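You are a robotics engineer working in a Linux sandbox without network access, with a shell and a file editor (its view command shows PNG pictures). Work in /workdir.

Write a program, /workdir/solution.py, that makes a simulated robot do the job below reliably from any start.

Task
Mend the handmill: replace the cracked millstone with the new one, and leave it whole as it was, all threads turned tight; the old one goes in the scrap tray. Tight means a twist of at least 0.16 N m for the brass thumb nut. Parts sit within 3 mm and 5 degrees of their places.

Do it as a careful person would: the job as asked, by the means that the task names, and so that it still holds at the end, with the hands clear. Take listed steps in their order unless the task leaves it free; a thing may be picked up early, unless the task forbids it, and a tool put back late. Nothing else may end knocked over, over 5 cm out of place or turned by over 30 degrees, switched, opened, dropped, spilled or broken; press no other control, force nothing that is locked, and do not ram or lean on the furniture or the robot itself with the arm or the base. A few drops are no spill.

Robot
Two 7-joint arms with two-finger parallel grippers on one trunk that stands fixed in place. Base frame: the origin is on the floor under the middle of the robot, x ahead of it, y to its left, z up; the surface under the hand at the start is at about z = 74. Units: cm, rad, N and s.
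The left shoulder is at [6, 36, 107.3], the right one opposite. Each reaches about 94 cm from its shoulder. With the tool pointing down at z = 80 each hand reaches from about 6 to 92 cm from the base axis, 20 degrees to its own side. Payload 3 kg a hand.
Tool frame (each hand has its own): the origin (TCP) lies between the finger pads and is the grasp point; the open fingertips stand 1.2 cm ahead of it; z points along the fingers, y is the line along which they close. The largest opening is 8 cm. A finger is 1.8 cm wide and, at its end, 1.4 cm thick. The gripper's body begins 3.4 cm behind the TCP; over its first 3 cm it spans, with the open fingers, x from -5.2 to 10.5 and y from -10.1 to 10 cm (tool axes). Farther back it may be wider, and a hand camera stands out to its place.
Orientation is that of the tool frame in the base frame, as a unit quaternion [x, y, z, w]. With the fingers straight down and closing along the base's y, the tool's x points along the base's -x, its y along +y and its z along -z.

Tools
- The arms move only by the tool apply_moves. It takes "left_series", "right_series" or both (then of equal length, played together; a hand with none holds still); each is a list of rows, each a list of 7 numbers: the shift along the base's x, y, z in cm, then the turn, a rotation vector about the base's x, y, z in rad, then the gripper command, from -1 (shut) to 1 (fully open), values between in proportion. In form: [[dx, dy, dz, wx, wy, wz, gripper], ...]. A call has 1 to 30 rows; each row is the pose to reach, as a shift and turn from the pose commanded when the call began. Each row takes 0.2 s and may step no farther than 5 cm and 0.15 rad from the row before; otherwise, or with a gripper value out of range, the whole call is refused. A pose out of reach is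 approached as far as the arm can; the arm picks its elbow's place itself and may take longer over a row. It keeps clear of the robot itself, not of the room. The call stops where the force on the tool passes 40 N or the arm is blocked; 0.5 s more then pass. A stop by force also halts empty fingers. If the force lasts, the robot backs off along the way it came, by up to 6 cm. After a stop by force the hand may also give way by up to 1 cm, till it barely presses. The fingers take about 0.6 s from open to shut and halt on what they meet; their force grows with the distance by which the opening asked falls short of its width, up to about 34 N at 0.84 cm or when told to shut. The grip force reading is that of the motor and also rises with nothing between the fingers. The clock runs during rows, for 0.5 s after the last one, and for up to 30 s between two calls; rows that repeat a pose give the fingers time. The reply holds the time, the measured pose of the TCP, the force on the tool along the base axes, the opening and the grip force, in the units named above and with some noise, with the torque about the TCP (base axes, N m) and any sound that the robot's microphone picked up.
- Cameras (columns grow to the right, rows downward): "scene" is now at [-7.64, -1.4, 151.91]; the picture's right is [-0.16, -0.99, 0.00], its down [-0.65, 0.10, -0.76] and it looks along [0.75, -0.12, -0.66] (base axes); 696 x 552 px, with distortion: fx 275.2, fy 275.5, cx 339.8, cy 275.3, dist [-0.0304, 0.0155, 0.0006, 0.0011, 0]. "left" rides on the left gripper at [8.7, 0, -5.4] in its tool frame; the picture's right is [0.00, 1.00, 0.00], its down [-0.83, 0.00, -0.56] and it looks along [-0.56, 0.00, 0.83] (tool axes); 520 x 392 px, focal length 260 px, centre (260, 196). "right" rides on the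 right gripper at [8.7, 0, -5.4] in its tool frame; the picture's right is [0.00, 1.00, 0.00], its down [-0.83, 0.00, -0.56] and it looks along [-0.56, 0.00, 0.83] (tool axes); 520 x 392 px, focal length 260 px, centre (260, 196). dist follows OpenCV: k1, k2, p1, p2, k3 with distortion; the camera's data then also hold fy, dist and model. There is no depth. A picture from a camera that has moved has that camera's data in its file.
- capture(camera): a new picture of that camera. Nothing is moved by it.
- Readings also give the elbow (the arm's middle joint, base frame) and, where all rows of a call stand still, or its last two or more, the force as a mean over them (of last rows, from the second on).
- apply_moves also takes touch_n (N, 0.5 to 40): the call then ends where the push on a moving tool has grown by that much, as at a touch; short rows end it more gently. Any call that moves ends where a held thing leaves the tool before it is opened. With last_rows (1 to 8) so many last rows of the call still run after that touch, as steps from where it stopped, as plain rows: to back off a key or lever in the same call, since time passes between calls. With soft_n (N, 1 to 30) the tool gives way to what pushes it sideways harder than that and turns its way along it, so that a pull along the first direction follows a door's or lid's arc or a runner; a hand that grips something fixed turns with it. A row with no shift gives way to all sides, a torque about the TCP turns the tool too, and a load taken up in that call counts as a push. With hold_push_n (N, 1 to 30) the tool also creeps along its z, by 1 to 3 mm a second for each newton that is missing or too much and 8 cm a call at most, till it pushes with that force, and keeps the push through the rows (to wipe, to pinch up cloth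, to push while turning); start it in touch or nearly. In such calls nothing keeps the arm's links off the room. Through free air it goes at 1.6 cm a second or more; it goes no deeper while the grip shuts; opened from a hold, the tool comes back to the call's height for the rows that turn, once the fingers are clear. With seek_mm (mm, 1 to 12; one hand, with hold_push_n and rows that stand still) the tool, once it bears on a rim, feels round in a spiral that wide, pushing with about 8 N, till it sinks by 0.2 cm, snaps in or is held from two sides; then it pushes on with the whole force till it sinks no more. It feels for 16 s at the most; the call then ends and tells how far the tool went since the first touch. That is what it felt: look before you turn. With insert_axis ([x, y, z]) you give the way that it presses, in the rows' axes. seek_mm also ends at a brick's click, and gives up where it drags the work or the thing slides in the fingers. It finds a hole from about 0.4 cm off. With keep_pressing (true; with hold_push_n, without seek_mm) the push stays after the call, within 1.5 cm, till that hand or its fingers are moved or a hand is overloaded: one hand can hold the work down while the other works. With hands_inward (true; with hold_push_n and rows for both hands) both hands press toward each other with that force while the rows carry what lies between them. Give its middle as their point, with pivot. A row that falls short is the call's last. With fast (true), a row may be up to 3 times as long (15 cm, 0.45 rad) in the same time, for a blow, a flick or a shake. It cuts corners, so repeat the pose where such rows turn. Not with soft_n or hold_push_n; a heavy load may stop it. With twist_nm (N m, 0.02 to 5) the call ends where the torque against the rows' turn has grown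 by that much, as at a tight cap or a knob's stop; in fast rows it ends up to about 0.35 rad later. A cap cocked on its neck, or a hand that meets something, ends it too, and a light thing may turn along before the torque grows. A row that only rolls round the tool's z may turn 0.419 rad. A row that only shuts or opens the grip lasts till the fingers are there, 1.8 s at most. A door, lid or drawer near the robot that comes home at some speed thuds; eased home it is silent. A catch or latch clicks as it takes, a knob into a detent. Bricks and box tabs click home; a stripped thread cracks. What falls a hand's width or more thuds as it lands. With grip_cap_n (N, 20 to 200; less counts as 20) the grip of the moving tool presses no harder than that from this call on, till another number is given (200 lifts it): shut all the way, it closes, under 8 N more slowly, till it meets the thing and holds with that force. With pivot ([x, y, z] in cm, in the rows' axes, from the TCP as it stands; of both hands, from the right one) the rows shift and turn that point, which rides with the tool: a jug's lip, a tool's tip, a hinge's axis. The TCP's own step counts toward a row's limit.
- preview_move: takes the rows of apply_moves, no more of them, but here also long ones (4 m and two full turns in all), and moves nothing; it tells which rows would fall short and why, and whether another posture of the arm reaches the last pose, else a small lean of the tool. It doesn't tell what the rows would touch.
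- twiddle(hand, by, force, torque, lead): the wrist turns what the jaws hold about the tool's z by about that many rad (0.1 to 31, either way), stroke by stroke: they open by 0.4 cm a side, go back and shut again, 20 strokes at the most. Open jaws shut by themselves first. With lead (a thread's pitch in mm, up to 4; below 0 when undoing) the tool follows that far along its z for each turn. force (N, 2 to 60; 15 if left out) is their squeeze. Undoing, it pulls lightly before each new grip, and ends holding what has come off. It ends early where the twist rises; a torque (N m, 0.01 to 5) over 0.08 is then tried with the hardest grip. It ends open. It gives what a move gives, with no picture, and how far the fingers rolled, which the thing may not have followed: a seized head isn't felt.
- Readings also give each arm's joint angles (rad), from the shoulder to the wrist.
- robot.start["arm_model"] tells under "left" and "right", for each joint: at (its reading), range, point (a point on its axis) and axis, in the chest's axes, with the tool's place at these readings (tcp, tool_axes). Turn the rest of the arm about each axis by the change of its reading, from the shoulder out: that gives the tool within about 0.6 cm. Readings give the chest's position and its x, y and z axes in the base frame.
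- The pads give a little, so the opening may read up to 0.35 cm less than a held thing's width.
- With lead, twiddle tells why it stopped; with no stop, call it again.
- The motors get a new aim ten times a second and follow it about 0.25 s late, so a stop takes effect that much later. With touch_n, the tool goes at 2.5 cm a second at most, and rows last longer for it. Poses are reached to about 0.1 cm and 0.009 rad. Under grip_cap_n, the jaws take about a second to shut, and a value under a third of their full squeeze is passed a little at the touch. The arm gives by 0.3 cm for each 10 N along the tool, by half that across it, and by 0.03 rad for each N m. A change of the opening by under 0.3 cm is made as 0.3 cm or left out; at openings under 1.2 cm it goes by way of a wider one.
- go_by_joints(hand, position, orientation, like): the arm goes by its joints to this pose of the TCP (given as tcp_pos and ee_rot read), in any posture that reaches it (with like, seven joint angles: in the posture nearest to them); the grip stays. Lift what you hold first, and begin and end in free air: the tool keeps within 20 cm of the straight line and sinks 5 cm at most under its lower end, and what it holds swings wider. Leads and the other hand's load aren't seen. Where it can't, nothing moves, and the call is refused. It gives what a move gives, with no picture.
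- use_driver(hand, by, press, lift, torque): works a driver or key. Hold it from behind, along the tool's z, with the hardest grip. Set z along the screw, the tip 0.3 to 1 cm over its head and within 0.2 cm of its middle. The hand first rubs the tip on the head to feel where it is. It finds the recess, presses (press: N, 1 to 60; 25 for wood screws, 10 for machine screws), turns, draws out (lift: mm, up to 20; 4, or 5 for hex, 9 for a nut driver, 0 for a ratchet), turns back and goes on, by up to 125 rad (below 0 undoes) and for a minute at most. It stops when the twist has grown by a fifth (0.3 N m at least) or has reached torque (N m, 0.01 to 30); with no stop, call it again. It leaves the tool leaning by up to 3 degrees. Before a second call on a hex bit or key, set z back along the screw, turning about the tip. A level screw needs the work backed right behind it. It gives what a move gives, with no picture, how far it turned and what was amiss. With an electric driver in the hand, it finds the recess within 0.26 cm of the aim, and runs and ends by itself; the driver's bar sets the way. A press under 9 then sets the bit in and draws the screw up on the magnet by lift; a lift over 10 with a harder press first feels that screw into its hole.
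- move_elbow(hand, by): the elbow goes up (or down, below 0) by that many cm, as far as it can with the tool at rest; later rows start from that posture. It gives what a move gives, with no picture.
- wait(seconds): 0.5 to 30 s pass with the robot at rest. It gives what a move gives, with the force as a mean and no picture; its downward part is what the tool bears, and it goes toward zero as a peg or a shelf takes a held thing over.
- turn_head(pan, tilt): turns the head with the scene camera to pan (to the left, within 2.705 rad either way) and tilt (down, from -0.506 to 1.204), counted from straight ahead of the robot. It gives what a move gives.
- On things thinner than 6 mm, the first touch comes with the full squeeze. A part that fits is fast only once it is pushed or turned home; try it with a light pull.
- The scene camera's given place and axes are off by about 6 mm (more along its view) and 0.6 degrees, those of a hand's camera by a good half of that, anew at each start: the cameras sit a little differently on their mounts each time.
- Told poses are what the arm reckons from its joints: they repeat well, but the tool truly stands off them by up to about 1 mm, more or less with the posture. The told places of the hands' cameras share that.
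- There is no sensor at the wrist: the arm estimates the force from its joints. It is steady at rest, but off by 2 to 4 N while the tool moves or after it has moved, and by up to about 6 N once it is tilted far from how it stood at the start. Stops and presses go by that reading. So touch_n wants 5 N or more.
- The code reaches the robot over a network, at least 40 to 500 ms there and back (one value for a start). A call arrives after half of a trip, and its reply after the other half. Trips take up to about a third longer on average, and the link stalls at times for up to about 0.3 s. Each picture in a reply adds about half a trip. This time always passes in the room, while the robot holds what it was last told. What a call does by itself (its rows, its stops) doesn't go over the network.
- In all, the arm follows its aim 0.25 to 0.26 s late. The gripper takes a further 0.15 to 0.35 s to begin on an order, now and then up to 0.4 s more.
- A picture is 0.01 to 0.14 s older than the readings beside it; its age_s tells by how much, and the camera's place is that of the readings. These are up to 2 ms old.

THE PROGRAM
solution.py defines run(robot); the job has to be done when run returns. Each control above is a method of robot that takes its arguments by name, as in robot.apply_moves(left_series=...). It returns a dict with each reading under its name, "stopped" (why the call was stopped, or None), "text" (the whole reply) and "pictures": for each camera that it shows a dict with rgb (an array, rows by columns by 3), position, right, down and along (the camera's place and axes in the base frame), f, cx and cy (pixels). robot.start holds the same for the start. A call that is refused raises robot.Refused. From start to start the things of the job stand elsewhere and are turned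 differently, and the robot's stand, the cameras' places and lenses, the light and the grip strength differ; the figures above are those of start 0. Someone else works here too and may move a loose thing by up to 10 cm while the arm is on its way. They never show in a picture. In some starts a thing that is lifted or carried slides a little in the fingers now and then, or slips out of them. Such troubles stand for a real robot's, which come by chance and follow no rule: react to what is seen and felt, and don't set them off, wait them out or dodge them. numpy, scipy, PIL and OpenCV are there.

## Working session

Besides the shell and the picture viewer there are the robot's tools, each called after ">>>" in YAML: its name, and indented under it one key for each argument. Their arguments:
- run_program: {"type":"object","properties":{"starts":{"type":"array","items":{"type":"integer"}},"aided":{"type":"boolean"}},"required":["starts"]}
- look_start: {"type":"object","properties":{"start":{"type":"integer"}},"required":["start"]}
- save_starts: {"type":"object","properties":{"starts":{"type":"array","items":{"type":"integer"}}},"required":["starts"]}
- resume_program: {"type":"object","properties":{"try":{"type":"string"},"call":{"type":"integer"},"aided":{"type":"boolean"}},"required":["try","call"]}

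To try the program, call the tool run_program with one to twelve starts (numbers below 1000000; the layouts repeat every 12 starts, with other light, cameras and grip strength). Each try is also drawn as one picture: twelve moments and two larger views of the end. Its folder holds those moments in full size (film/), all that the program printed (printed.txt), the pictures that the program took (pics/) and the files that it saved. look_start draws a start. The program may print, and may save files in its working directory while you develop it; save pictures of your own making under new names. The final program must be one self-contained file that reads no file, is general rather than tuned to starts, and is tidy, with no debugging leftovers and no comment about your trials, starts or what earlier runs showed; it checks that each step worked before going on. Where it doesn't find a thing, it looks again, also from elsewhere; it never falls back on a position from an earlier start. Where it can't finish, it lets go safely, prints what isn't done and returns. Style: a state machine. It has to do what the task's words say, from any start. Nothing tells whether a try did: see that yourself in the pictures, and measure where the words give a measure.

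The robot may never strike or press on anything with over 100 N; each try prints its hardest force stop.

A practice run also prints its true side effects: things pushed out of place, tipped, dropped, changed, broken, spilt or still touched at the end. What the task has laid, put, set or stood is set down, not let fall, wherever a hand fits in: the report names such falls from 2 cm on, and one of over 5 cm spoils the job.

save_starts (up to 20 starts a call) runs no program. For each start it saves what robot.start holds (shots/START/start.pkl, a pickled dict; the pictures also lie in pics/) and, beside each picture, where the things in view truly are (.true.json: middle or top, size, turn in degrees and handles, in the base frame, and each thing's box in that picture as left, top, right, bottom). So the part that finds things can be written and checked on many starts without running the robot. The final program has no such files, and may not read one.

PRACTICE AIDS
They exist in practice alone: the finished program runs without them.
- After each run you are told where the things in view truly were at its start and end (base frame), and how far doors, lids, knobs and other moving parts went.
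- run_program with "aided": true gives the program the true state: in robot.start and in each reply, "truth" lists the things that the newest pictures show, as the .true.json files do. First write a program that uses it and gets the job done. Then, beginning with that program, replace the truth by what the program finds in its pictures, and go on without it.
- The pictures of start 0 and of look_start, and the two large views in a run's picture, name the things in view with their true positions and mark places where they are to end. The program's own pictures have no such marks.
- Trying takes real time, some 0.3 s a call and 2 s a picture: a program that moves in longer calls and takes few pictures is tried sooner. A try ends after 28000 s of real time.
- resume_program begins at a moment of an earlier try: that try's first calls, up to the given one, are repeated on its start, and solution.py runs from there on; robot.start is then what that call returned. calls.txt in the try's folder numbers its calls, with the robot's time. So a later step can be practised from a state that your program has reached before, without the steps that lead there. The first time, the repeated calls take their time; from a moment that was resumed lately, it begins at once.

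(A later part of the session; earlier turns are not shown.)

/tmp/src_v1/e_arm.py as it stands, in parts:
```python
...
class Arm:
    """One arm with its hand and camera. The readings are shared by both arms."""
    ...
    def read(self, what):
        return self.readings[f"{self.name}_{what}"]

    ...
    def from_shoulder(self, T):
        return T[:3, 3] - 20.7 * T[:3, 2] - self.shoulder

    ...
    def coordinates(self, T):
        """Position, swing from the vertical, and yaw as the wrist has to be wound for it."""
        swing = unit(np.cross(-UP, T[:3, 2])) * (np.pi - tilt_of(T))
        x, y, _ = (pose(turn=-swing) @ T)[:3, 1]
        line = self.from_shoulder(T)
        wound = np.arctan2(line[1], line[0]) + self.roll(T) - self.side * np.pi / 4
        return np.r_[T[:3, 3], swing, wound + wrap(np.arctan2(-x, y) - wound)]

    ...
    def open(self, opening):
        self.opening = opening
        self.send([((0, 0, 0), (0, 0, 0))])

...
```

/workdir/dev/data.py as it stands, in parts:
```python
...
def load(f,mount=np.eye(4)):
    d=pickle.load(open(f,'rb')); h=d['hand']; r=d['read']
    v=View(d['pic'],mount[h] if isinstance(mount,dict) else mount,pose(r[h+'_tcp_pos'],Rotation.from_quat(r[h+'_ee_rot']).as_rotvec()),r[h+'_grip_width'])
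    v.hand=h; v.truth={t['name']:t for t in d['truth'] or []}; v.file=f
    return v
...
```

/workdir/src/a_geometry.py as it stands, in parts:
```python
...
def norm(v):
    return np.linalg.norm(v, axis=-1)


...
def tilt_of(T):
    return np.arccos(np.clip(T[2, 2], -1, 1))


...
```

```bash
cd /workdir; cat > /tmp/el.py <<'E'
exec(open('/workdir/dev/data.py').read())
s=pickle.load(open('/workdir/shots/100/start.pkl','rb'))
rows=[]
for r in sorted(glob.glob('/workdir/runs/01[0-3]_*/log.pkl')):
    log=pickle.load(open(r,'rb')); prev={}
    for n,name,k,o in log:
        if name!='apply_moves': continue
        h='left' if 'left_series' in k else 'right'
        a=Arm(None,{**s,**o},h); T=a.pose; q=np.array(o[h+'_joint angles']); c=a.coordinates(T)[[0,1,2,6]]
        if h in prev and (abs(q[2])>1.4)!=(abs(prev[h][1][2])>1.4): print(r.split('/')[-2],n,h,prev[h][0].round(0),prev[h][1][:3],'->',c.round(0),q[:3])
        prev[h]=(c,q)
        if np.pi-tilt_of(T)<0.05 and abs(q[2])<0.6: l=a.from_shoulder(T); rows.append((norm(l[:2]),T[2,3],q[1]))
R=np.array(rows); A=np.c_[R[:,:2],np.ones(len(R))]; m=R[:,2]<0.7; print(np.linalg.lstsq(A[m],R[m,2],rcond=None)[0]*100)
for x in np.unique(R[(R[:,1]>97)].round(1).round(1)//[3,3,0.1]*[3,3,0.1],axis=0)[::2]: print(x,end=' ')
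E
python3 /tmp/el.py | cut -c1-600
```

```text
010_start0 126 left [65. 17. 97. -3.] [-0.87  0.55  1.22] -> [ 55.  29. 110.  -1.] [-1.85  0.5   2.12]
010_start0 154 left [53. 21. 95. -2.] [-1.29 -0.36  1.6 ] -> [44. 18. 97. -3.] [-0.23 -0.45  0.95]
010_start0 164 right [ 65.  -6. 103.   3.] [-0.71  0.68  1.34] -> [ 55. -26. 111.   1.] [-1.67  0.59  2.04]
010_start0 166 left [ 52.  32. 113.  -0.] [-1.27 -0.79  1.07] -> [80. 12. 99. -0.] [-2.37 -1.12  2.1 ]
010_start0 206 left [62. 19. 86. -2.] [-1.51 -1.39  1.95] -> [ 53.  31. 111.  -0.] [-1.25 -0.82  1.13]
010_start0 208 right [ 52. -32. 113.  -0.] [-1.93  0.57  2.19] -> [ 71. -15.  95.   3.] [-0.56  1.02  1.25]
010_start0 262 right [ 73. -29.  86.   2.] [-0.6   0.78  0.86] -> [ 54. -32. 111.   0.] [-1.92  0.49  2.15]
010_start0 264 left [ 52.  32. 113.   0.] [-1.28 -0.8   1.07] -> [84. 14. 86. -0.] [-2.27 -1.24  2.16]
010_start0 335 left [72. -5. 90. -3.] [-1.92 -0.94  2.38] -> [ 57.  24. 108.  -1.] [-1.2  -0.68  1.26]
010_start0 337 right [ 52. -32. 113.   0.] [-1.98  0.53  2.23] -> [ 81. -42.  86.   2.] [-0.64  1.14  0.93]
010_start0 387 right [62. 20. 92.  2.] [0.4  1.22 0.96] -> [62. 20. 97.  2.] [0.38 1.38 1.47]
010_start0 392 left [ 52.  32. 113.   0.] [-1.28 -0.8   1.07] -> [61. 15. 96. -0.] [-1.62 -0.8   1.8 ]
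010_start0 449 left [58. 15. 97. -3.] [-1.41 -0.27  1.85] -> [ 54.  28. 109.  -1.] [-1.07 -0.7   1.09]
010_start0 460 left [ 52.  32. 113.   0.] [-1.27 -0.8   1.06] -> [70. 18. 96. -0.] [-1.95 -0.89  1.94]
010_start0 466 left [65. 17. 97. -3.] [-1.78 -0.4   2.16] -> [ 55.  29. 110.  -1.] [-1.22 -0.77  1.16]
010_start0 476 left [ 52.  32. 113.   0.] [-1.34 -0.88  1.08] -> [63. 15. 96. -0.] [-1.65 -0.91  1.76]
010_start0 482 left [58. 15. 97. -3.] [-1.37 -0.33  1.88] -> [ 54.  28. 109.  -1.] [-1.18 -0.83  1.13]
010_start0 492 left [ 52.  32. 113.   0.] [-1.36 -0.91  1.08] -> [69. 43. 96.  0.] [-2.22 -0.94  1.83]
010_start0 564 left [73. -5. 93. -1.] [-2.15 -1.19  2.15] -> [ 52.  32. 113.  -0.] [-1.3  -0.82  1.07]
010_start0 565 right [ 52. -32. 113.  -0.] [-1.54  1.    2.05] -> [70. -6. 96.  0.] [-0.4   1.11  1.31]
010_start0 569 right [74. -8. 96.  2.] [-0.35  1.25  1.39] -> [65. -6. 97.  3.] [-0.74  1.08  1.46]
010_start0 573 right [65. -6. 97.  3.] [-0.74  1.08  1.46] -> [71. -2. 95.  2.] [-0.12  1.12  1.21]
010_start0 647 right [73. -5. 93.  1.] [-0.29  1.24  1.31] -> [73. -5. 93.  4.] [-0.32  1.35  1.45]
010_start0 666 right [73. -5. 91.  4.] [-0.32  1.36  1.42] -> [73. -5. 91. -1.] [-0.08  0.93  0.76]
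010_start7 348 right [ 70. -17.  97.   3.] [-0.75  0.68  1.15] -> [ 56. -29. 110.   1.] [-1.77  0.5   2.05]
010_start7 375 right [ 71. -40.  97.   3.] [-2.26 -0.45  2.25] -> [ 55. -33. 111.   0.] [-1.36 -0.83  1.16]
010_start7 383 left [71. 49. 97. -3.] [-1.23  0.64  1.12] -> [ 54.  33. 112.  -0.] [-2.03  0.47  2.23]
010_start7 385 right [ 52. -32. 113.  -0.] [-1.36 -0.9   1.08] -> [ 83. -21.  96.   0.] [-2.47 -1.21  2.  ]
010_start7 395 right [ 86. -18.  97.   3.] [-2.21 -1.05  2.16] -> [ 60. -29. 110.   1.] [-1.48 -0.89  1.3 ]
010_start7 403 left [ 70.   7. 104.  -3.] [-1.9  -0.43  2.3 ] -> [ 56.  26. 111.  -1.] [-1.06 -0.53  1.12]
010_start7 405 right [ 52. -32. 113.  -0.] [-1.43 -1.02  1.09] -> [ 83. -22.  95.   0.] [-2.5  -1.27  1.93]
010_start7 413 right [ 87. -19.  97.   3.] [-2.21 -1.14  2.06] -> [ 59. -29. 110.   1.] [-1.51 -0.99  1.26]
010_start7 415 left [ 52.  32. 113.   0.] [-1.19 -0.71  1.03] -> [83. 26. 98. -0.] [-2.58 -1.09  2.18]
010_start7 424 left [89. 23. 97. -3.] [-2.44 -1.    2.37] -> [ 59.  30. 110.  -1.] [-1.42 -0.73  1.29]
011_start10 196 right [ 52. -32. 113.  -0.] [-0.99 -0.53  0.92] -> [73. -8. 93. -0.] [-2.13 -0.92  2.25]
011_start10 217 right [ 79. -42.  86.  -2.] [-2.56 -1.16  2.1 ] -> [ 52. -32. 113.   0.] [-1.09 -0.61  0.98]
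011_start2 135 right [65. -4. 97.  3.] [-0.39  0.53  0.93] -> [ 55. -25. 109.   1.] [-1.87  0.41  2.17]
011_start2 150 right [65. -4. 97.  3.] [-1.8  -0.49  2.32] -> [ 55. -25. 109.   1.] [-1.14 -0.69  1.18]
011_start2 154 right [ 52. -32. 113.  -0.] [-1.29 -0.82  1.07] -> [ 71. -10.  95.   3.] [-2.15 -0.75  2.34]
011_start2 173 right [ 81. -40.  86.   2.] [-2.63 -1.14  2.21] -> [ 52. -32. 113.  -0.] [-1.37 -0.93  1.08]
011_start3 50 left [65.  2. 97. -3.] [-0.47  0.71  1.12] -> [ 56.  24. 109.  -1.] [-1.65  0.52  2.01]
011_start3 63 left [65.  1. 97. -3.] [-1.91 -0.47  2.44] -> [ 56.  24. 109.  -1.] [-1.   -0.52  1.13]
011_start3 66 left [ 52.  32. 113.   0.] [-1.19 -0.7   1.03] -> [73.  0. 96. -1.] [-2.13 -1.03  2.2 ]
011_start3 76 left [65.  2. 97. -3.] [-1.84 -0.5   2.39] -> [ 56.  24. 109.  -1.] [-1.07 -0.61  1.17]
011_start3 79 left [ 52.  32. 113.   0.] [-1.25 -0.76  1.06] -> [73.  0. 96. -1.] [-2.1  -1.05  2.14]
011_start3 89 left [65.  2. 97. -3.] [-1.76 -0.54  2.31] -> [ 56.  24. 109.  -1.] [-1.13 -0.69  1.2 ]
011_start3 92 left [ 52.  32. 113.   0.] [-1.31 -0.83  1.07] -> [73.  0. 96. -1.] [-2.08 -1.09  2.07]
011_start3 102 left [65.  2. 97. -3.] [-1.71 -0.58  2.26] -> [ 56.  24. 109.  -1.] [-1.17 -0.75  1.21]
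011_start3 105 left [ 52.  32. 113.   0.] [-1.34 -0.89  1.08] -> [73.  0. 96. -1.] [-2.07 -1.12  2.03]
011_start3 115 left [65.  2. 97. -3.] [-1.65 -0.63  2.19] -> [ 56.  24. 109.  -1.] [-1.21 -0.81  1.22]
011_start3 118 left [ 52.  32. 113.   0.] [-1.38 -0.93  1.08] -> [73. -0. 96. -1.] [-2.06 -1.15  1.98]
011_start3 128 left [65.  2. 97. -3.] [-1.59 -0.69  2.12] -> [ 56.  24. 109.  -1.] [-1.23 -0.86  1.22]
011_start3 131 left [ 52.  32. 113.   0.] [-1.4  -0.97  1.09] -> [73.  0. 96. -1.] [-2.05 -1.16  1.96]
011_start3 141 left [65.  2. 97. -3.] [-1.56 -0.73  2.08] -> [ 56.  24. 109.  -1.] [-1.24 -0.88  1.23]
011_start3 144 left [ 52.  32. 113.   0.] [-1.42 -0.99  1.09] -> [73.  0. 96. -1.] [-2.04 -1.18  1.92]
011_start3 154 left [65.  2. 97. -3.] [-1.53 -0.78  2.03] -> [ 56.  24. 109.  -1.] [-1.26 -0.92  1.23]
011_start3 157 left [ 52.  32. 113.   0.] [-1.43 -1.01  1.09] -> [73.  0. 96. -1.] [-2.04 -1.19  1.9 ]
011_start3 167 left [65.  2. 97. -3.] [-1.5  -0.81  2.  ] -> [ 56.  24. 109.  -1.] [-1.27 -0.94  1.22]
011_start3 170 left [ 52.  32. 113.   0.] [-1.43 -1.02  1.08] -> [73.  0. 96. -1.] [-2.03 -1.2   1.89]
011_start3 180 left [65.  2. 97. -3.] [-1.49 -0.84  1.97] -> [ 56.  24. 109.  -1.] [-1.28 -0.95  1.23]
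011_start3 183 left [ 52.  32. 113.   0.] [-1.44 -1.03  1.08] -> [73.  0. 96. -1.] [-2.04 -1.21  1.87]
011_start3 193 left [65.  2. 97. -3.] [-1.47 -0.88  1.94] -> [ 56.  24. 109.  -1.] [-1.28 -0.97  1.22]
011_start3 196 left [ 52.  32. 113.   0.] [-1.46 -1.05  1.09] -> [73. -0. 96. -1.] [-2.03 -1.21  1.86]
011_start3 206 left [65.  2. 97. -3.] [-1.46 -0.9   1.93] -> [ 56.  24. 109.  -1.] [-1.29 -0.98  1.22]
011_start3 209 left [ 52.  32. 113.   0.] [-1.46 -1.06  1.09] -> [73. -0. 96. -1.] [-2.02 -1.22  1.84]
011_start3 219 left [65.  2. 97. -3.] [-1.46 -0.92  1.91] -> [ 56.  24. 109.  -1.] [-1.29 -0.99  1.22]
011_start3 222 left [ 52.  32. 113.   0.] [-1.47 -1.07  1.08] -> [73.  0. 96. -1.] [-2.03 -1.23  1.84]
011_start3 232 left [65.  2. 97. -3.] [-1.45 -0.93  1.9 ] -> [ 56.  24. 109.  -1.] [-1.3  -1.    1.22]
011_start3 235 left [ 52.  32. 113.   0.] [-1.47 -1.07  1.09] -> [73.  0. 96. -1.] [-2.02 -1.24  1.82]
011_start3 245 left [65.  2. 97. -3.] [-1.44 -0.95  1.89] -> [ 56.  24. 109.  -1.] [-1.3  -1.01  1.22]
011_start3 248 left [ 52.  32. 113.   0.] [-1.48 -1.08  1.09] -> [73. -0. 96. -1.] [-2.02 -1.23  1.83]
011_start3 258 left [65.  2. 97. -3.] [-1.44 -0.96  1.88] -> [ 56.  24. 109.  -1.] [-1.3  -1.    1.22]
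011_start3 261 left [ 52.  32. 113.   0.] [-1.47 -1.08  1.08] -> [73.  0. 96. -1.] [-2.03 -1.24  1.83]
011_start3 271 left [65.  2. 97. -3.] [-1.44 -0.97  1.87] -> [ 56.  24. 109.  -1.] [-1.31 -1.02  1.22]
011_start3 274 left [ 52.  32. 113.   0.] [-1.48 -1.08  1.09] -> [73.  0. 96. -1.] [-2.02 -1.24  1.82]
011_start3 284 left [65.  2. 97. -3.] [-1.43 -0.98  1.87] -> [ 56.  24. 109.  -1.] [-1.3  -1.02  1.22]
011_start3 287 left [ 52.  32. 113.   0.] [-1.48 -1.09  1.08] -> [73.  0. 96. -1.] [-2.02 -1.25  1.81]
011_start3 297 left [65.  2. 97. -3.] [-1.43 -0.98  1.86] -> [ 56.  24. 109.  -1.] [-1.3  -1.    1.22]
011_start3 300 left [ 52.  32. 113.  -0.] [-1.48 -1.09  1.08] -> [73.  0. 96. -1.] [-2.02 -1.24  1.82]
011_start3 310 left [65.  2. 97. -3.] [-1.43 -0.97  1.87] -> [ 56.  24. 109.  -1.] [-1.3  -1.01  1.22]
011_start3 313 left [ 52.  32. 113.   0.] [-1.48 -1.09  1.08] -> [73.  0. 96. -1.] [-2.03 -1.24  1.83]
011_start3 323 left [65.  2. 97. -3.] [-1.43 -0.98  1.86] -> [ 56.  24. 109.  -1.] [-1.31 -1.02  1.22]
011_start3 326 left [ 52.  32. 113.   0.] [-1.49 -1.09  1.08] -> [73. -0. 96. -1.] [-2.02 -1.24  1.82]
011_start3 336 left [65.  2. 97. -3.] [-1.43 -0.99  1.86] -> [ 56.  24. 109.  -1.] [-1.31 -1.02  1.22]
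011_start3 339 left [ 52.  32. 113.   0.] [-1.48 -1.1   1.08] -> [73.  0. 96. -1.] [-2.03 -1.24  1.83]
011_start3 349 left [65.  2. 97. -3.] [-1.43 -0.99  1.85] -> [ 56.  24. 109.  -1.] [-1.31 -1.03  1.22]
011_start3 352 left [ 52.  32. 113.   0.] [-1.48 -1.1   1.08] -> [73.  0. 96. -1.] [-2.02 -1.24  1.81]
011_start3 362 left [65.  2. 97. -3.] [-1.43 -0.99  1.85] -> [ 56.  24. 109.  -1.] [-1.32 -1.03  1.22]
011_start3 365 left [ 52.  32. 113.   0.] [-1.49 -1.1   1.08] -> [73. -0. 96. -1.] [-2.02 -1.25  1.8 ]
011_start3 375 left [65.  2. 97. -3.] [-1.43 -0.99  1.85] -> [ 56.  24. 109.  -1.] [-1.31 -1.03  1.22]
011_start3 378 left [ 52.  32. 113.   0.] [-1.49 -1.1   1.08] -> [73.  0. 96. -1.] [-2.02 -1.25  1.81]
011_start3 388 left [65.  2. 97. -3.] [-1.42 -1.    1.85] -> [ 56.  24. 109.  -1.] [-1.3  -1.03  1.22]
011_start3 391 left [ 52.  32. 113.   0.] [-1.49 -1.1   1.08] -> [73. -0. 96. -1.] [-2.02 -1.25  1.8 ]
011_start3 401 left [65.  2. 98. -3.] [-1.42 -1.01  1.84] -> [ 56.  24. 109.  -1.] [-1.31 -1.04  1.22]
011_start3 404 left [ 52.  32. 113.   0.] [-1.49 -1.1   1.08] -> [73. -0. 96. -1.] [-2.02 -1.26  1.79]
011_start3 414 left [65.  2. 97. -3.] [-1.42 -1.    1.85] -> [ 56.  24. 109.  -1.] [-1.31 -1.03  1.22]
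011_start3 417 left [ 52.  32. 113.   0.] [-1.48 -1.1   1.08] -> [73. -0. 96. -1.] [-2.02 -1.25  1.81]
011_start3 427 left [65.  2. 97. -3.] [-1.42 -1.    1.84] -> [ 56.  24. 109.  -1.] [-1.31 -1.04  1.22]
011_start3 430 left [ 52.  32. 113.   0.] [-1.48 -1.1   1.08] -> [73.  0. 96. -1.] [-2.02 -1.25  1.81]
011_start3 440 left [65.  2. 97. -3.] [-1.42 -1.01  1.84] -> [ 56.  24. 109.  -1.] [-1.31 -1.03  1.22]
011_start3 443 left [ 52.  32. 113.   0.] [-1.48 -1.1   1.08] -> [73.  0. 96. -1.] [-2.02 -1.25  1.81]
011_start3 453 left [65.  2. 97. -3.] [-1.42 -1.    1.85] -> [ 56.  24. 109.  -1.] [-1.31 -1.03  1.22]
011_start3 456 left [ 52.  32. 113.   0.] [-1.49 -1.1   1.08] -> [73.  0. 96. -1.] [-2.01 -1.25  1.81]
011_start3 466 left [65.  2. 97. -3.] [-1.42 -1.01  1.84] -> [ 56.  24. 109.  -1.] [-1.31 -1.03  1.22]
011_start3 469 left [ 52.  32. 113.   0.] [-1.48 -1.1   1.08] -> [73. -0. 96. -1.] [-2.03 -1.25  1.81]
011_start3 479 left [65.  2. 97. -3.] [-1.42 -1.01  1.84] -> [ 56.  24. 109.  -1.] [-1.32 -1.03  1.22]
011_start3 482 left [ 52.  32. 113.   0.] [-1.49 -1.1   1.08] -> [73.  0. 96. -1.] [-2.02 -1.25  1.8 ]
011_start3 492 left [65.  2. 97. -3.] [-1.42 -1.01  1.84] -> [ 56.  24. 109.  -1.] [-1.31 -1.03  1.22]
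011_start3 495 left [ 52.  32. 113.   0.] [-1.49 -1.1   1.08] -> [73.  0. 96. -1.] [-2.02 -1.26  1.8 ]
011_start3 505 left [65.  2. 97. -3.] [-1.42 -1.    1.84] -> [ 56.  24. 109.  -1.] [-1.31 -1.02  1.22]
011_start3 508 left [ 52.  32. 113.   0.] [-1.49 -1.1   1.08] -> [73. -0. 96. -1.] [-2.02 -1.25  1.81]
011_start3 518 left [65.  2. 97. -3.] [-1.42 -1.01  1.84] -> [ 56.  24. 109.  -1.] [-1.32 -1.04  1.22]
011_start3 521 left [ 52.  32. 113.   0.] [-1.49 -1.1   1.08] -> [73. -0. 96. -1.] [-2.01 -1.25  1.8 ]
011_start3 531 left [65.  2. 97. -3.] [-1.42 -1.01  1.84] -> [ 56.  24. 109.  -1.] [-1.31 -1.03  1.22]
011_start3 534 left [ 52.  32. 113.  -0.] [-1.49 -1.1   1.08] -> [73.  0. 96. -1.] [-2.02 -1.25  1.8 ]
011_start3 549 left [65.  2. 97. -3.] [-1.42 -1.01  1.84] -> [ 56.  24. 109.  -1.] [-1.31 -1.04  1.22]
011_start3 552 left [ 52.  32. 113.   0.] [-1.49 -1.1   1.08] -> [73.  0. 96. -0.] [-2.02 -1.28  1.75]
011_start3 562 left [65.  2. 97. -3.] [-1.41 -1.06  1.81] -> [ 56.  24. 109.  -1.] [-1.33 -1.06  1.21]
011_start3 565 left [ 52.  32. 113.   0.] [-1.49 -1.11  1.08] -> [73.  0. 96. -0.] [-2.02 -1.28  1.76]
011_start3 575 left [65.  2. 97. -3.] [-1.4  -1.09  1.78] -> [ 56.  24. 109.  -1.] [-1.33 -1.07  1.22]
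011_start3 578 left [ 52.  32. 113.   0.] [-1.51 -1.14  1.08] -> [73.  0. 96. -0.] [-2.02 -1.29  1.74]
011_start3 588 left [65.  2. 97. -3.] [-1.39 -1.13  1.76] -> [ 56.  24. 109.  -1.] [-1.34 -1.09  1.21]
011_start3 591 left [ 52.  32. 113.   0.] [-1.51 -1.15  1.07] -> [73.  0. 96. -0.] [-2.01 -1.31  1.71]
011_start3 601 left [65.  2. 97. -3.] [-1.39 -1.15  1.75] -> [ 56.  24. 109.  -1.] [-1.35 -1.11  1.21]
011_start3 604 left [ 52.  32. 113.  -0.] [-1.52 -1.17  1.07] -> [73.  0. 96. -0.] [-2.01 -1.31  1.71]
011_start3 614 left [65.  2. 97. -3.] [-1.38 -1.2   1.72] -> [ 56.  24. 109.  -1.] [-1.35 -1.11  1.21]
011_start3 617 left [ 52.  32. 113.   0.] [-1.53 -1.17  1.07] -> [73. -0. 96. -0.] [-2.   -1.32  1.7 ]
011_start3 627 left [65.  2. 97. -3.] [-1.38 -1.22  1.71] -> [ 56.  24. 109.  -1.] [-1.36 -1.14  1.2 ]
011_start3 630 left [ 52.  32. 113.   0.] [-1.54 -1.18  1.07] -> [73.  0. 96. -0.] [-2.01 -1.33  1.68]
011_start3 640 left [65.  1. 97. -3.] [-1.37 -1.24  1.7 ] -> [ 56.  24. 109.  -1.] [-1.37 -1.15  1.2 ]
011_start3 643 left [ 52.  32. 113.   0.] [-1.55 -1.19  1.07] -> [73. -0. 96. -0.] [-2.   -1.34  1.67]
011_start3 653 left [65.  2. 97. -3.] [-1.37 -1.25  1.69] -> [ 56.  24. 109.  -1.] [-1.37 -1.16  1.2 ]
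011_start3 656 left [ 52.  32. 113.   0.] [-1.54 -1.2   1.07] -> [73. -0. 96. -0.] [-2.01 -1.34  1.67]
011_start3 666 left [65.  2. 97. -3.] [-1.37 -1.27  1.68] -> [ 56.  24. 109.  -1.] [-1.37 -1.17  1.2 ]
011_start3 669 left [ 52.  32. 113.  -0.] [-1.55 -1.21  1.07] -> [73. -0. 96. -0.] [-2.01 -1.34  1.66]
011_start3 679 left [65.  2. 97. -3.] [-1.36 -1.3   1.66] -> [ 56.  24. 109.  -1.] [-1.38 -1.18  1.2 ]
011_start3 682 left [ 52.  32. 113.   0.] [-1.56 -1.21  1.07] -> [73.  0. 96. -0.] [-2.   -1.35  1.65]
011_start3 692 left [65.  2. 97. -3.] [-1.37 -1.31  1.65] -> [ 56.  24. 109.  -1.] [-1.38 -1.19  1.2 ]
011_start3 695 left [ 52.  32. 113.   0.] [-1.56 -1.22  1.06] -> [73.  0. 96. -0.] [-2.01 -1.35  1.66]
011_start3 705 left [65.  2. 97. -3.] [-1.36 -1.32  1.65] -> [ 56.  24. 109.  -1.] [-1.39 -1.19  1.19]
011_start3 708 left [ 52.  32. 113.  -0.] [-1.57 -1.22  1.06] -> [73.  0. 96. -0.] [-2.   -1.36  1.64]
011_start3 718 left [65.  2. 97. -3.] [-1.36 -1.34  1.64] -> [ 56.  24. 109.  -1.] [-1.38 -1.19  1.19]
011_start3 721 left [ 52.  32. 113.   0.] [-1.56 -1.23  1.06] -> [73. -0. 96. -0.] [-2.   -1.36  1.63]
011_start3 731 left [65.  2. 97. -3.] [-1.36 -1.35  1.64] -> [ 56.  24. 109.  -1.] [-1.38 -1.2   1.19]
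011_start3 734 left [ 52.  32. 113.   0.] [-1.56 -1.23  1.06] -> [73.  0. 96. -0.] [-2.   -1.36  1.64]
011_start3 744 left [65.  2. 97. -3.] [-1.36 -1.34  1.63] -> [ 56.  24. 109.  -1.] [-1.4  -1.21  1.19]
< truncated lines 147-242 >
...3_start1 282 right [ 52. -32. 113.  -0.] [-1.14 -0.65  1.01] -> [ 66. -17.  88.   2.] [-1.7  -0.89  2.07]
013_start1 310 right [ 66. -38.  97.   3.] [-1.92 -0.49  2.  ] -> [ 54. -33. 111.   0.] [-1.42 -0.98  1.15]
013_start1 313 right [ 52. -32. 113.  -0.] [-1.45 -1.04  1.09] -> [ 69. -37.  86.   1.] [-2.17 -1.06  1.95]
013_start1 338 right [73.  2. 93.  3.] [-2.16 -1.08  2.26] -> [ 54. -29. 112.   0.] [-1.4  -0.94  1.16]
013_start1 342 left [ 52.  32. 113.   0.] [-1.99  0.54  2.24] -> [74. 56. 86. -0.] [-0.92  0.97  0.84]
013_start1 363 left [73. 10. 95. -0.] [-0.27  0.89  0.92] -> [ 52.  32. 113.  -0.] [-1.88  0.61  2.16]
013_start1 366 left [ 52.  32. 113.  -0.] [-1.88  0.61  2.16] -> [72. 26. 86. -1.] [-0.66  0.98  1.02]
013_start1 391 left [65. 11. 97. -3.] [-0.77  0.76  1.3 ] -> [ 55.  27. 109.  -1.] [-1.64  0.65  2.  ]
013_start1 395 left [ 52.  32. 113.   0.] [-1.87  0.62  2.16] -> [73. 12. 95. -1.] [-0.13  0.96  0.88]
013_start1 414 left [74. 30. 86. -1.] [-0.64  0.95  0.93] -> [ 52.  32. 113.  -0.] [-1.94  0.56  2.2 ]
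013_start1 416 left [ 52.  32. 113.  -0.] [-1.94  0.56  2.2 ] -> [74. 30. 86. -1.] [-0.62  0.93  0.9 ]
013_start1 484 right [ 52. -32. 113.  -0.] [-1.42 -1.    1.09] -> [ 78. -21.  95.   0.] [-2.21 -1.16  1.89]
013_start1 486 right [ 78. -21.  95.   0.] [-2.21 -1.16  1.89] -> [ 52. -32. 113.   0.] [-1.4  -0.96  1.09]
013_start11 108 left [72. 21. 97. -3.] [-0.71  0.61  1.02] -> [ 56.  30. 110.  -1.] [-1.92  0.42  2.15]
013_start11 131 left [71. 24. 97. -3.] [-2.09 -0.45  2.31] -> [ 56.  31. 110.  -1.] [-1.25 -0.72  1.16]
013_start11 136 left [ 52.  32. 113.   0.] [-1.31 -0.84  1.07] -> [76. 26. 86. -1.] [-2.33 -0.98  2.22]
013_start11 154 left [80. 22. 86. -2.] [-1.93 -1.41  1.97] -> [ 55.  31. 110.  -0.] [-1.38 -0.93  1.21]
013_start11 202 left [ 52.  32. 113.  -0.] [-1.38 -0.94  1.08] -> [73. 33. 87. -2.] [-2.07 -0.94  2.17]
013_start11 229 left [72.  5. 90. -3.] [-2.   -0.81  2.43] -> [ 57.  26. 108.  -1.] [-1.22 -0.69  1.25]
013_start11 258 left [ 52.  32. 113.   0.] [-1.3  -0.82  1.07] -> [80. 22. 86. -1.] [-2.42 -1.12  2.27]
013_start11 283 left [73.  5. 95.  0.] [-2.04 -1.09  1.99] -> [ 52.  32. 113.   0.] [-1.2  -0.71  1.04]
013_start11 285 left [ 52.  32. 113.   0.] [-1.2  -0.71  1.04] -> [71. 22. 86. -1.] [-2.2  -0.84  2.29]
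013_start11 315 left [64. 21. 97. -3.] [-1.81 -0.3   2.1 ] -> [ 55.  30. 110.  -1.] [-1.15 -0.68  1.11]
013_start11 320 left [ 52.  32. 113.   0.] [-1.27 -0.8   1.06] -> [71. 22. 86. -0.] [-2.08 -0.88  2.17]
013_start11 346 left [66. 24. 97. -3.] [-1.65 -0.63  1.93] -> [ 55.  30. 110.  -1.] [-1.38 -0.99  1.16]
013_start11 349 left [ 52.  32. 113.   0.] [-1.45 -1.05  1.09] -> [75. 27. 86. -1.] [-2.18 -1.18  1.97]
013_start11 378 left [75. 32. 97. -3.] [-2.01 -0.79  2.04] -> [ 56.  32. 111.  -0.] [-1.46 -1.    1.18]
013_start11 383 left [ 52.  32. 113.   0.] [-1.47 -1.07  1.09] -> [83. 34. 86. -2.] [-2.61 -1.2   2.22]
013_start11 521 left [72. 30. 97. -2.] [-1.74 -1.17  1.87] -> [ 55.  32. 111.  -0.] [-1.42 -1.05  1.18]
013_start2 171 right [ 62. -33.  97.   3.] [-1.27  0.27  1.28] -> [ 54. -32. 111.   0.] [-2.12  0.45  2.3 ]
013_start2 197 right [ 58. -34.  97.   3.] [-1.45 -0.36  1.67] -> [ 53. -32. 111.   0.] [-1.35 -0.98  1.12]
013_start2 202 right [ 52. -32. 113.  -0.] [-1.43 -1.02  1.09] -> [ 71. -37.  86.  -1.] [-2.7  -1.16  2.11]
013_start2 222 right [ 58. -34.  97.   3.] [-1.41 -0.38  1.66] -> [ 53. -32. 111.   0.] [-1.36 -0.99  1.12]
013_start2 226 right [ 52. -32. 113.  -0.] [-1.43 -1.02  1.08] -> [ 72. -37.  86.  -1.] [-2.77 -1.22  2.13]
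013_start2 245 right [ 69. -40.  88.   1.] [-2.21 -0.96  1.96] -> [ 52. -32. 113.  -0.] [-1.46 -1.06  1.08]
013_start2 247 right [ 52. -32. 113.  -0.] [-1.46 -1.06  1.08] -> [ 69. -40.  87.   1.] [-2.18 -1.13  1.88]
013_start2 267 right [ 69. -40.  86.   1.] [-2.19 -1.09  1.92] -> [ 52. -32. 113.   0.] [-1.44 -1.02  1.08]
013_start2 269 right [ 52. -32. 113.   0.] [-1.44 -1.02  1.08] -> [68. -7. 97.  2.] [-1.56 -0.96  1.88]
013_start2 290 right [ 76. -25.  86.   3.] [-1.95 -1.19  2.08] -> [ 55. -31. 110.   0.] [-1.45 -1.04  1.19]
013_start2 322 right [ 52. -32. 113.  -0.] [-1.46 -1.06  1.09] -> [ 69. -40.  86.   1.] [-2.19 -1.11  1.9 ]
013_start2 344 right [73. -8. 93.  3.] [-2.1  -0.94  2.2 ] -> [ 54. -30. 112.   0.] [-1.43 -0.98  1.16]
013_start2 439 right [ 52. -32. 113.   0.] [-1.44 -1.03  1.09] -> [ 73. -26.  95.   0.] [-2.07 -1.11  1.79]
013_start2 446 right [73. -1. 97.  0.] [-2.05 -1.17  1.91] -> [ 52. -32. 113.   0.] [-1.39 -0.95  1.09]
013_start4 218 right [ 52. -32. 113.   0.] [-1.09 -0.61  0.98] -> [ 69. -16.  86.   2.] [-2.24 -0.76  2.45]
013_start4 252 right [73. -8. 93.  3.] [-2.23 -0.84  2.41] -> [ 54. -30. 112.   0.] [-1.29 -0.75  1.15]
013_start4 301 left [70. 16. 97. -3.] [-0.7   0.65  1.1 ] -> [ 56.  28. 110.  -1.] [-1.82  0.46  2.09]
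013_start4 362 left [73.  0. 96. -2.] [-2.08 -1.1   2.06] -> [ 52.  32. 113.   0.] [-1.4  -0.97  1.08]
013_start4 363 right [ 52. -32. 113.  -0.] [-1.3  -0.82  1.07] -> [ 67. -30.  95.   0.] [-1.99 -0.82  1.89]
013_start4 370 right [73. -1. 97.  0.] [-2.09 -1.05  2.11] -> [ 52. -32. 113.  -0.] [-1.2  -0.71  1.04]
013_start5 134 right [ 52. -32. 113.   0.] [-1.09 -0.61  0.98] -> [ 73. -18.  94.   0.] [-2.15 -0.85  2.17]
013_start5 153 right [66.  5. 86.  0.] [-1.94 -1.03  2.26] -> [ 52. -32. 113.   0.] [-0.99 -0.54  0.92]
013_start5 208 right [ 52. -32. 113.  -0.] [-0.91 -0.49  0.86] -> [66.  5. 86.  0.] [-1.99 -0.98  2.37]
013_start5 291 right [ 73. -18.  94.   3.] [-2.28 -0.73  2.39] -> [ 54. -31. 112.   0.] [-1.3  -0.74  1.14]
013_start5 295 right [ 52. -32. 113.  -0.] [-1.3  -0.83  1.07] -> [ 74. -60.  86.   0.] [-2.81 -1.07  2.18]
013_start5 305 right [ 68. -55.  97.   3.] [-2.39 -0.53  2.15] -> [ 53. -34. 112.   0.] [-1.45 -0.99  1.13]
013_start5 309 right [ 52. -32. 113.   0.] [-1.44 -1.02  1.09] -> [ 67. -55.  86.   0.] [-2.46 -1.05  1.96]
013_start5 335 right [ 73. -10.  95.   0.] [-1.99 -1.09  1.91] -> [ 52. -32. 113.  -0.] [-1.35 -0.9   1.08]
013_start5 339 right [ 52. -32. 113.  -0.] [-1.35 -0.9   1.08] -> [ 76. -26.  86.   2.] [-2.33 -1.    2.23]
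013_start5 401 right [ 73. -11.  97.   0.] [-2.01 -1.04  1.93] -> [ 52. -32. 113.  -0.] [-1.33 -0.87  1.08]
013_start6 193 left [72. 10. 90. -3.] [-0.32  0.74  0.77] -> [ 56.  27. 108.  -1.] [-1.86  0.36  2.11]
013_start6 229 left [74. 37. 97. -3.] [-2.21 -0.59  2.22] -> [ 55.  33. 111.  -0.] [-1.4  -0.89  1.18]
013_start6 233 left [ 52.  32. 113.   0.] [-1.4  -0.97  1.08] -> [77. 42. 87. -2.] [-2.58 -0.98  2.27]
013_start6 236 left [77. 42. 87. -2.] [-2.58 -0.98  2.27] -> [ 52.  32. 113.   0.] [-1.38 -0.95  1.08]
013_start6 238 left [ 52.  32. 113.   0.] [-1.38 -0.95  1.08] -> [77. 42. 86. -2.] [-2.59 -0.98  2.28]
013_start6 262 left [73.  2. 94. -0.] [-2.02 -1.17  1.96] -> [ 52.  32. 113.  -0.] [-1.3  -0.83  1.07]
013_start6 265 left [ 52.  32. 113.  -0.] [-1.3  -0.83  1.07] -> [78. 47. 86. -0.] [-2.66 -1.09  2.19]
013_start6 289 left [73. 10. 95. -0.] [-2.05 -0.96  2.08] -> [ 52.  32. 113.   0.] [-1.21 -0.72  1.04]
013_start6 293 left [ 52.  32. 113.   0.] [-1.21 -0.72  1.04] -> [78. 26. 86. -2.] [-2.47 -0.97  2.39]
013_start6 313 left [70. 25. 97. -3.] [-2.03 -0.47  2.25] -> [ 56.  31. 110.  -1.] [-1.29 -0.78  1.18]
013_start6 317 left [ 52.  32. 113.   0.] [-1.34 -0.89  1.08] -> [78. 26. 86. -1.] [-2.38 -1.06  2.23]
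013_start6 374 left [73. 10. 96. -2.] [-2.03 -1.    2.01] -> [ 52.  32. 113.   0.] [-1.4  -0.96  1.09]
013_start6 378 left [ 52.  32. 113.   0.] [-1.4  -0.96  1.09] -> [73.  9. 97. -0.] [-2.   -1.11  1.86]
013_start6 381 left [73.  9. 97. -0.] [-2.   -1.11  1.86] -> [ 52.  32. 113.  -0.] [-1.39 -0.95  1.09]
013_start7 266 left [77.  5. 90. -3.] [-0.23  0.97  0.86] -> [ 58.  26. 108.  -1.] [-1.65  0.41  1.95]
013_start7 296 left [ 52.  32. 113.   0.] [-1.97  0.53  2.22] -> [78. 52. 86. -0.] [-0.77  1.04  0.83]
013_start8 128 left [67.  2. 97. -3.] [-0.41  0.68  1.03] -> [ 56.  24. 109.  -1.] [-1.72  0.43  2.06]
013_start8 152 left [65. 21. 97. -3.] [-1.83 -0.36  2.15] -> [ 55.  30. 110.  -1.] [-1.23 -0.77  1.15]
013_start8 154 right [ 52. -32. 113.  -0.] [-0.97 -0.53  0.9 ] -> [70. -2. 96.  0.] [-2.08 -0.85  2.31]
013_start8 174 right [ 66. -44.  97.   3.] [-2.17 -0.37  2.1 ] -> [ 54. -34. 111.   0.] [-1.37 -0.89  1.13]
013_start8 176 left [ 52.  32. 113.   0.] [-1.33 -0.86  1.08] -> [63.  3. 95. -1.] [-1.65 -0.99  1.85]
013_start8 196 left [72. 32. 97. -3.] [-2.04 -0.6   2.14] -> [ 55.  32. 111.  -0.] [-1.41 -0.93  1.18]
013_start8 200 left [ 52.  32. 113.   0.] [-1.43 -1.    1.09] -> [80. 34. 86. -1.] [-2.48 -1.18  2.1 ]
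013_start8 219 left [72. 32. 97. -3.] [-2.01 -0.65  2.1 ] -> [ 55.  32. 111.  -0.] [-1.42 -0.96  1.18]
013_start8 223 left [ 52.  32. 113.   0.] [-1.44 -1.02  1.09] -> [80. 33. 86. -1.] [-2.46 -1.2   2.07]
013_start8 233 left [72. 33. 97. -3.] [-1.97 -0.67  2.05] -> [ 55.  32. 111.  -0.] [-1.43 -0.98  1.17]
013_start8 237 left [ 52.  32. 113.   0.] [-1.45 -1.05  1.08] -> [80. 33. 86. -1.] [-2.46 -1.21  2.06]
013_start8 256 left [74. 44. 86. -1.] [-2.42 -1.12  2.01] -> [ 52.  32. 113.   0.] [-1.45 -1.05  1.08]
013_start8 258 left [ 52.  32. 113.   0.] [-1.45 -1.05  1.08] -> [80. 35. 86. -1.] [-2.29 -1.26  1.96]
013_start8 275 left [66. 42. 97. -3.] [-1.97 -0.54  1.98] -> [ 54.  33. 111.  -0.] [-1.45 -1.02  1.13]
013_start8 279 left [ 52.  32. 113.   0.] [-1.46 -1.07  1.08] -> [74. 44. 86. -1.] [-2.43 -1.1   2.03]
013_start8 297 left [80. 34. 86. -1.] [-2.47 -1.2   2.07] -> [ 52.  32. 113.  -0.] [-1.42 -1.01  1.09]
013_start8 306 left [ 52.  32. 113.  -0.] [-1.42 -1.01  1.09] -> [71. 45. 88.  2.] [-2.72 -0.96  2.16]
013_start8 325 left [72. 33. 97. -3.] [-1.77 -1.34  1.62] -> [ 55.  32. 111.  -0.] [-1.59 -1.28  1.13]
013_start8 329 left [ 52.  32. 113.   0.] [-1.61 -1.3   1.05] -> [80. 34. 86. -1.] [-2.38 -1.41  1.79]
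013_start8 348 left [73. 32. 97. -3.] [-1.77 -1.29  1.65] -> [ 55.  32. 111.  -0.] [-1.57 -1.25  1.14]
013_start8 352 left [ 52.  32. 113.   0.] [-1.58 -1.26  1.05] -> [80. 34. 86. -1.] [-2.39 -1.4   1.8 ]
013_start8 370 left [82. 26. 86. -1.] [-2.4  -1.42  1.82] -> [ 52.  32. 113.   0.] [-1.57 -1.24  1.06]
013_start8 373 left [ 52.  32. 113.   0.] [-1.57 -1.24  1.06] -> [80. 35. 86.  2.] [-2.44 -1.48  1.69]
013_start8 383 left [72. 33. 97. -3.] [-1.78 -1.25  1.67] -> [ 55.  32. 111.  -0.] [-1.56 -1.23  1.14]
013_start8 387 left [ 52.  32. 113.   0.] [-1.58 -1.26  1.06] -> [82. 26. 86. -1.] [-2.4  -1.42  1.82]
013_start8 405 left [76. 38. 86. -1.] [-2.31 -1.36  1.79] -> [ 52.  32. 113.   0.] [-1.59 -1.27  1.05]
013_start8 408 left [ 52.  32. 113.   0.] [-1.59 -1.27  1.05] -> [82. 27. 86. -1.] [-2.31 -1.53  1.74]
013_start8 425 left [68. 37. 97. -3.] [-1.8  -0.83  1.82] -> [ 54.  33. 111.  -0.] [-1.48 -1.1   1.15]
013_start8 429 left [ 52.  32. 113.   0.] [-1.5  -1.14  1.08] -> [76. 38. 86. -1.] [-2.35 -1.21  1.94]
013_start8 449 left [72. 30. 97. -3.] [-1.82 -0.86  1.89] -> [ 56.  32. 110.  -1.] [-1.46 -1.05  1.18]
013_start8 452 right [ 52. -32. 113.  -0.] [-1.38 -0.94  1.09] -> [73. -8. 93.  0.] [-1.98 -1.17  1.88]
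013_start8 473 right [ 82. -27.  86.  -0.] [-2.44 -1.31  1.98] -> [ 52. -32. 113.   0.] [-1.39 -0.95  1.09]
013_start8 475 right [ 52. -32. 113.   0.] [-1.39 -0.95  1.09] -> [68. -7. 97.  2.] [-1.63 -0.8   2.  ]
013_start8 496 right [ 66. -24.  86.   3.] [-2.22 -0.61  2.54] -> [ 55. -30. 108.   1.] [-1.26 -0.78  1.19]
013_start8 499 left [ 52.  32. 113.   0.] [-1.49 -1.11  1.08] -> [68. 20. 86. -1.] [-1.87 -1.38  1.83]
013_start8 524 left [72.  0. 91. -3.] [-1.79 -1.    2.2 ] -> [ 56.  25. 108.  -1.] [-1.3  -0.87  1.26]
013_start8 527 right [ 52. -32. 113.  -0.] [-1.33 -0.86  1.07] -> [ 82. -27.  86.   0.] [-2.46 -1.25  2.09]
013_start8 547 right [73. -8. 93. -0.] [-2.02 -1.1   1.97] -> [ 52. -32. 113.   0.] [-1.28 -0.8   1.07]
013_start8 550 left [ 52.  32. 113.  -0.] [-1.38 -0.95  1.09] -> [76. 37. 86. -1.] [-2.41 -1.09  2.09]
013_start8 567 left [67. 37. 97. -3.] [-2.02 -0.43  2.1 ] -> [ 54.  33. 111.  -0.] [-1.38 -0.91  1.16]
013_start8 571 left [ 52.  32. 113.  -0.] [-1.4  -0.97  1.09] -> [76. 37. 86. -1.] [-2.43 -1.07  2.12]
013_start8 589 left [74. 22. 86. -1.] [-2.17 -1.06  2.1 ] -> [ 52.  32. 113.  -0.] [-1.36 -0.91  1.08]
013_start8 595 left [ 52.  32. 113.  -0.] [-1.36 -0.91  1.08] -> [76. 38. 86. -1.] [-2.39 -1.41  2.  ]
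013_start8 612 left [66. 23. 97. -3.] [-1.81 -0.4   2.12] -> [ 55.  30. 110.  -1.] [-1.28 -0.84  1.16]
013_start8 616 left [ 52.  32. 113.   0.] [-1.37 -0.93  1.08] -> [74. 22. 86. -1.] [-2.18 -1.05  2.12]
013_start8 641 left [66. 22. 98. -3.] [-1.76 -0.43  2.08] -> [ 55.  30. 110.  -1.] [-1.29 -0.85  1.17]
013_start8 644 left [ 52.  32. 113.   0.] [-1.39 -0.96  1.09] -> [78. 18. 86. -1.] [-2.27 -1.17  2.13]
013_start8 662 left [74. 30. 86. -1.] [-2.24 -1.07  2.07] -> [ 52.  32. 113.   0.] [-1.39 -0.97  1.08]
013_start8 664 left [ 52.  32. 113.   0.] [-1.39 -0.97  1.08] -> [77. 19. 86. -1.] [-2.31 -1.21  2.09]
013_start8 681 left [66. 30. 97. -3.] [-1.82 -0.44  2.03] -> [ 55.  32. 110.  -1.] [-1.36 -0.92  1.16]
013_start8 685 left [ 52.  32. 113.   0.] [-1.42 -1.    1.09] -> [74. 30. 86. -1.] [-2.24 -1.07  2.07]
013_start8 703 left [78. 22. 86. -1.] [-2.29 -1.16  2.1 ] -> [ 52.  32. 113.  -0.] [-1.39 -0.95  1.09]
013_start8 709 left [ 52.  32. 113.  -0.] [-1.39 -0.95  1.09] -> [74. 31. 86. -1.] [-2.35 -1.26  2.08]
013_start9 216 right [ 65. -21.  98.   3.] [-0.96  0.49  1.22] -> [ 55. -30. 110.   1.] [-1.9   0.49  2.14]
013_start9 225 left [65. 21. 97. -3.] [-0.89  0.42  1.14] -> [ 55.  30. 110.  -1.] [-1.96  0.45  2.2 ]
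013_start9 245 right [ 60. -53.  95.   1.] [-2.33 -0.5   1.96] -> [ 54. -46.  97.   3.] [-1.34 -0.28  1.25]
013_start9 252 right [ 52. -32. 113.  -0.] [-1.35 -0.89  1.08] -> [ 66. -42.  86.   0.] [-2.52 -1.25  2.1 ]
013_start9 272 right [ 59. -44.  97.   3.] [-1.71 -0.28  1.67] -> [ 53. -34. 111.   0.] [-1.35 -0.92  1.11]
013_start9 278 right [ 52. -32. 113.   0.] [-1.39 -0.95  1.09] -> [ 56. -47.  86.   0.] [-2.15 -0.65  1.9 ]
013_start9 302 right [ 58. -46.  98.   3.] [-1.68 -0.36  1.66] -> [ 52. -33. 112.   0.] [-1.43 -1.04  1.1 ]
013_start9 305 right [ 52. -32. 113.  -0.] [-1.45 -1.06  1.08] -> [ 68. -41.  86.   1.] [-2.2  -1.07  1.92]
013_start9 343 right [ 62. -18.  97.   3.] [-1.53 -0.46  1.96] -> [ 54. -29. 110.   1.] [-1.28 -0.91  1.16]
013_start9 347 right [ 52. -32. 113.  -0.] [-1.42 -0.99  1.09] -> [ 73. -29.  86.   2.] [-2.43 -0.94  2.23]
013_start9 365 right [ 77. -51.  86.   2.] [-2.29 -1.44  1.96] -> [ 53. -33. 112.   0.] [-1.25 -0.73  1.1 ]
013_start9 371 right [ 52. -32. 113.   0.] [-1.22 -0.74  1.04] -> [ 71. -18.  90.   3.] [-2.33 -0.79  2.42]
013_start9 391 right [ 74. -15.  97.   3.] [-2.23 -0.54  2.51] -> [ 57. -28. 110.   1.] [-1.24 -0.61  1.21]
[ 2.89 -1.41 -5.99]
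[ 45.  111.   -0.4] [66.  96.   0.4] [69.  96.   0.6] [72.  96.   0.6] [72.  99.   0.8] [75.  99.   0.8] [78.  96.   0.8] [78.  96.   1.1] 
```

```bash
cd /workdir; cat > /tmp/x.py <<'E'
import numpy as np
def run(robot):
    s=robot.start; print(s['t'],s['left_tcp_pos'],s['left_joint angles'],s['right_joint angles'])
    for h,sd in(('left',1),('right',-1)):
        r=robot.go_by_joints(hand=h,position=[52,32*sd,113.3],orientation=[0,1,0,0],like=[0,-0.3,0,2.2,0,1.2,0])
        print(r['t'],r['stopped'],r[h+'_tcp_pos'],r[h+'_ee_rot'],r[h+'_joint angles'],r[h+'_contact_force'],[l for l in r['text'].split('\n') if ':' not in l[:22]])
    r=robot.go_by_joints(hand=h,position=[52,32*sd,113.3],orientation=[0,1,0,0],like=[0,-0.3,0,2.2,0,1.2,0]); print(r['t'])
E
cp /tmp/x.py solution.py
```

```text
(no output)
```

>>> resume_program:
  try: "013_start11"
  call: 110
  aided: true

```text
start 11: the program ran to its end; ended at 240 s after 3 calls; force stops 0; side effects: none; picture: runs/014_start11/film.png
truly, at the start (base frame, cm): new millstone middle [74.2, 33.2, 76.2], turned 133.0 degrees; wooden handmill crank middle [73.0, 2.0, 84.9], turned -90.0 degrees; tin handmill hopper middle [73.0, 5.0, 85.8], turned -90.0 degrees; brass thumb nut middle [73.0, 5.0, 89.7], turned -90.0 degrees; cracked millstone middle [73.0, 5.0, 81.2], turned -90.0 degrees; scrap top [67.0, -25.4, 74.4], turned -76.0 degrees; scrap tray middle [67.0, -25.4, 75.3], turned -76.0 degrees
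truly, at the end (base frame, cm): new millstone middle [74.2, 33.2, 76.2], turned 133.0 degrees; wooden handmill crank middle [73.0, 2.0, 84.9], turned -90.0 degrees; tin handmill hopper middle [78.1, 25.0, 77.0], turned -103.0 degrees; brass thumb nut middle [70.7, 21.3, 74.8], turned -100.0 degrees; cracked millstone middle [73.0, 5.0, 81.2], turned -90.0 degrees; scrap top [67.0, -25.4, 74.4], turned -76.0 degrees; scrap tray middle [67.0, -25.4, 75.3], turned -76.0 degrees
232.9 [52.03, 32.0, 113.28] [-2.096, 0.468, 2.311, 2.22, -0.358, 1.267, 0.379] [-0.351, -0.328, 0.393, 2.232, 0.127, 1.211, -0.019]
237.6 None [51.98, 32.03, 113.31] [-0.001, 1.0, -0.002, -0.001] [0.024, -0.3, 0.054, 2.234, 0.021, 1.21, 0.072] [0.2, -2.5, -1.0] []
239.2 None [52.0, -32.01, 113.31] [0.001, 1.0, -0.002, 0.002] [0.026, -0.304, 0.056, 2.238, 0.012, 1.204, 0.077] [1.0, 0.3, -1.4] []
240.1
```

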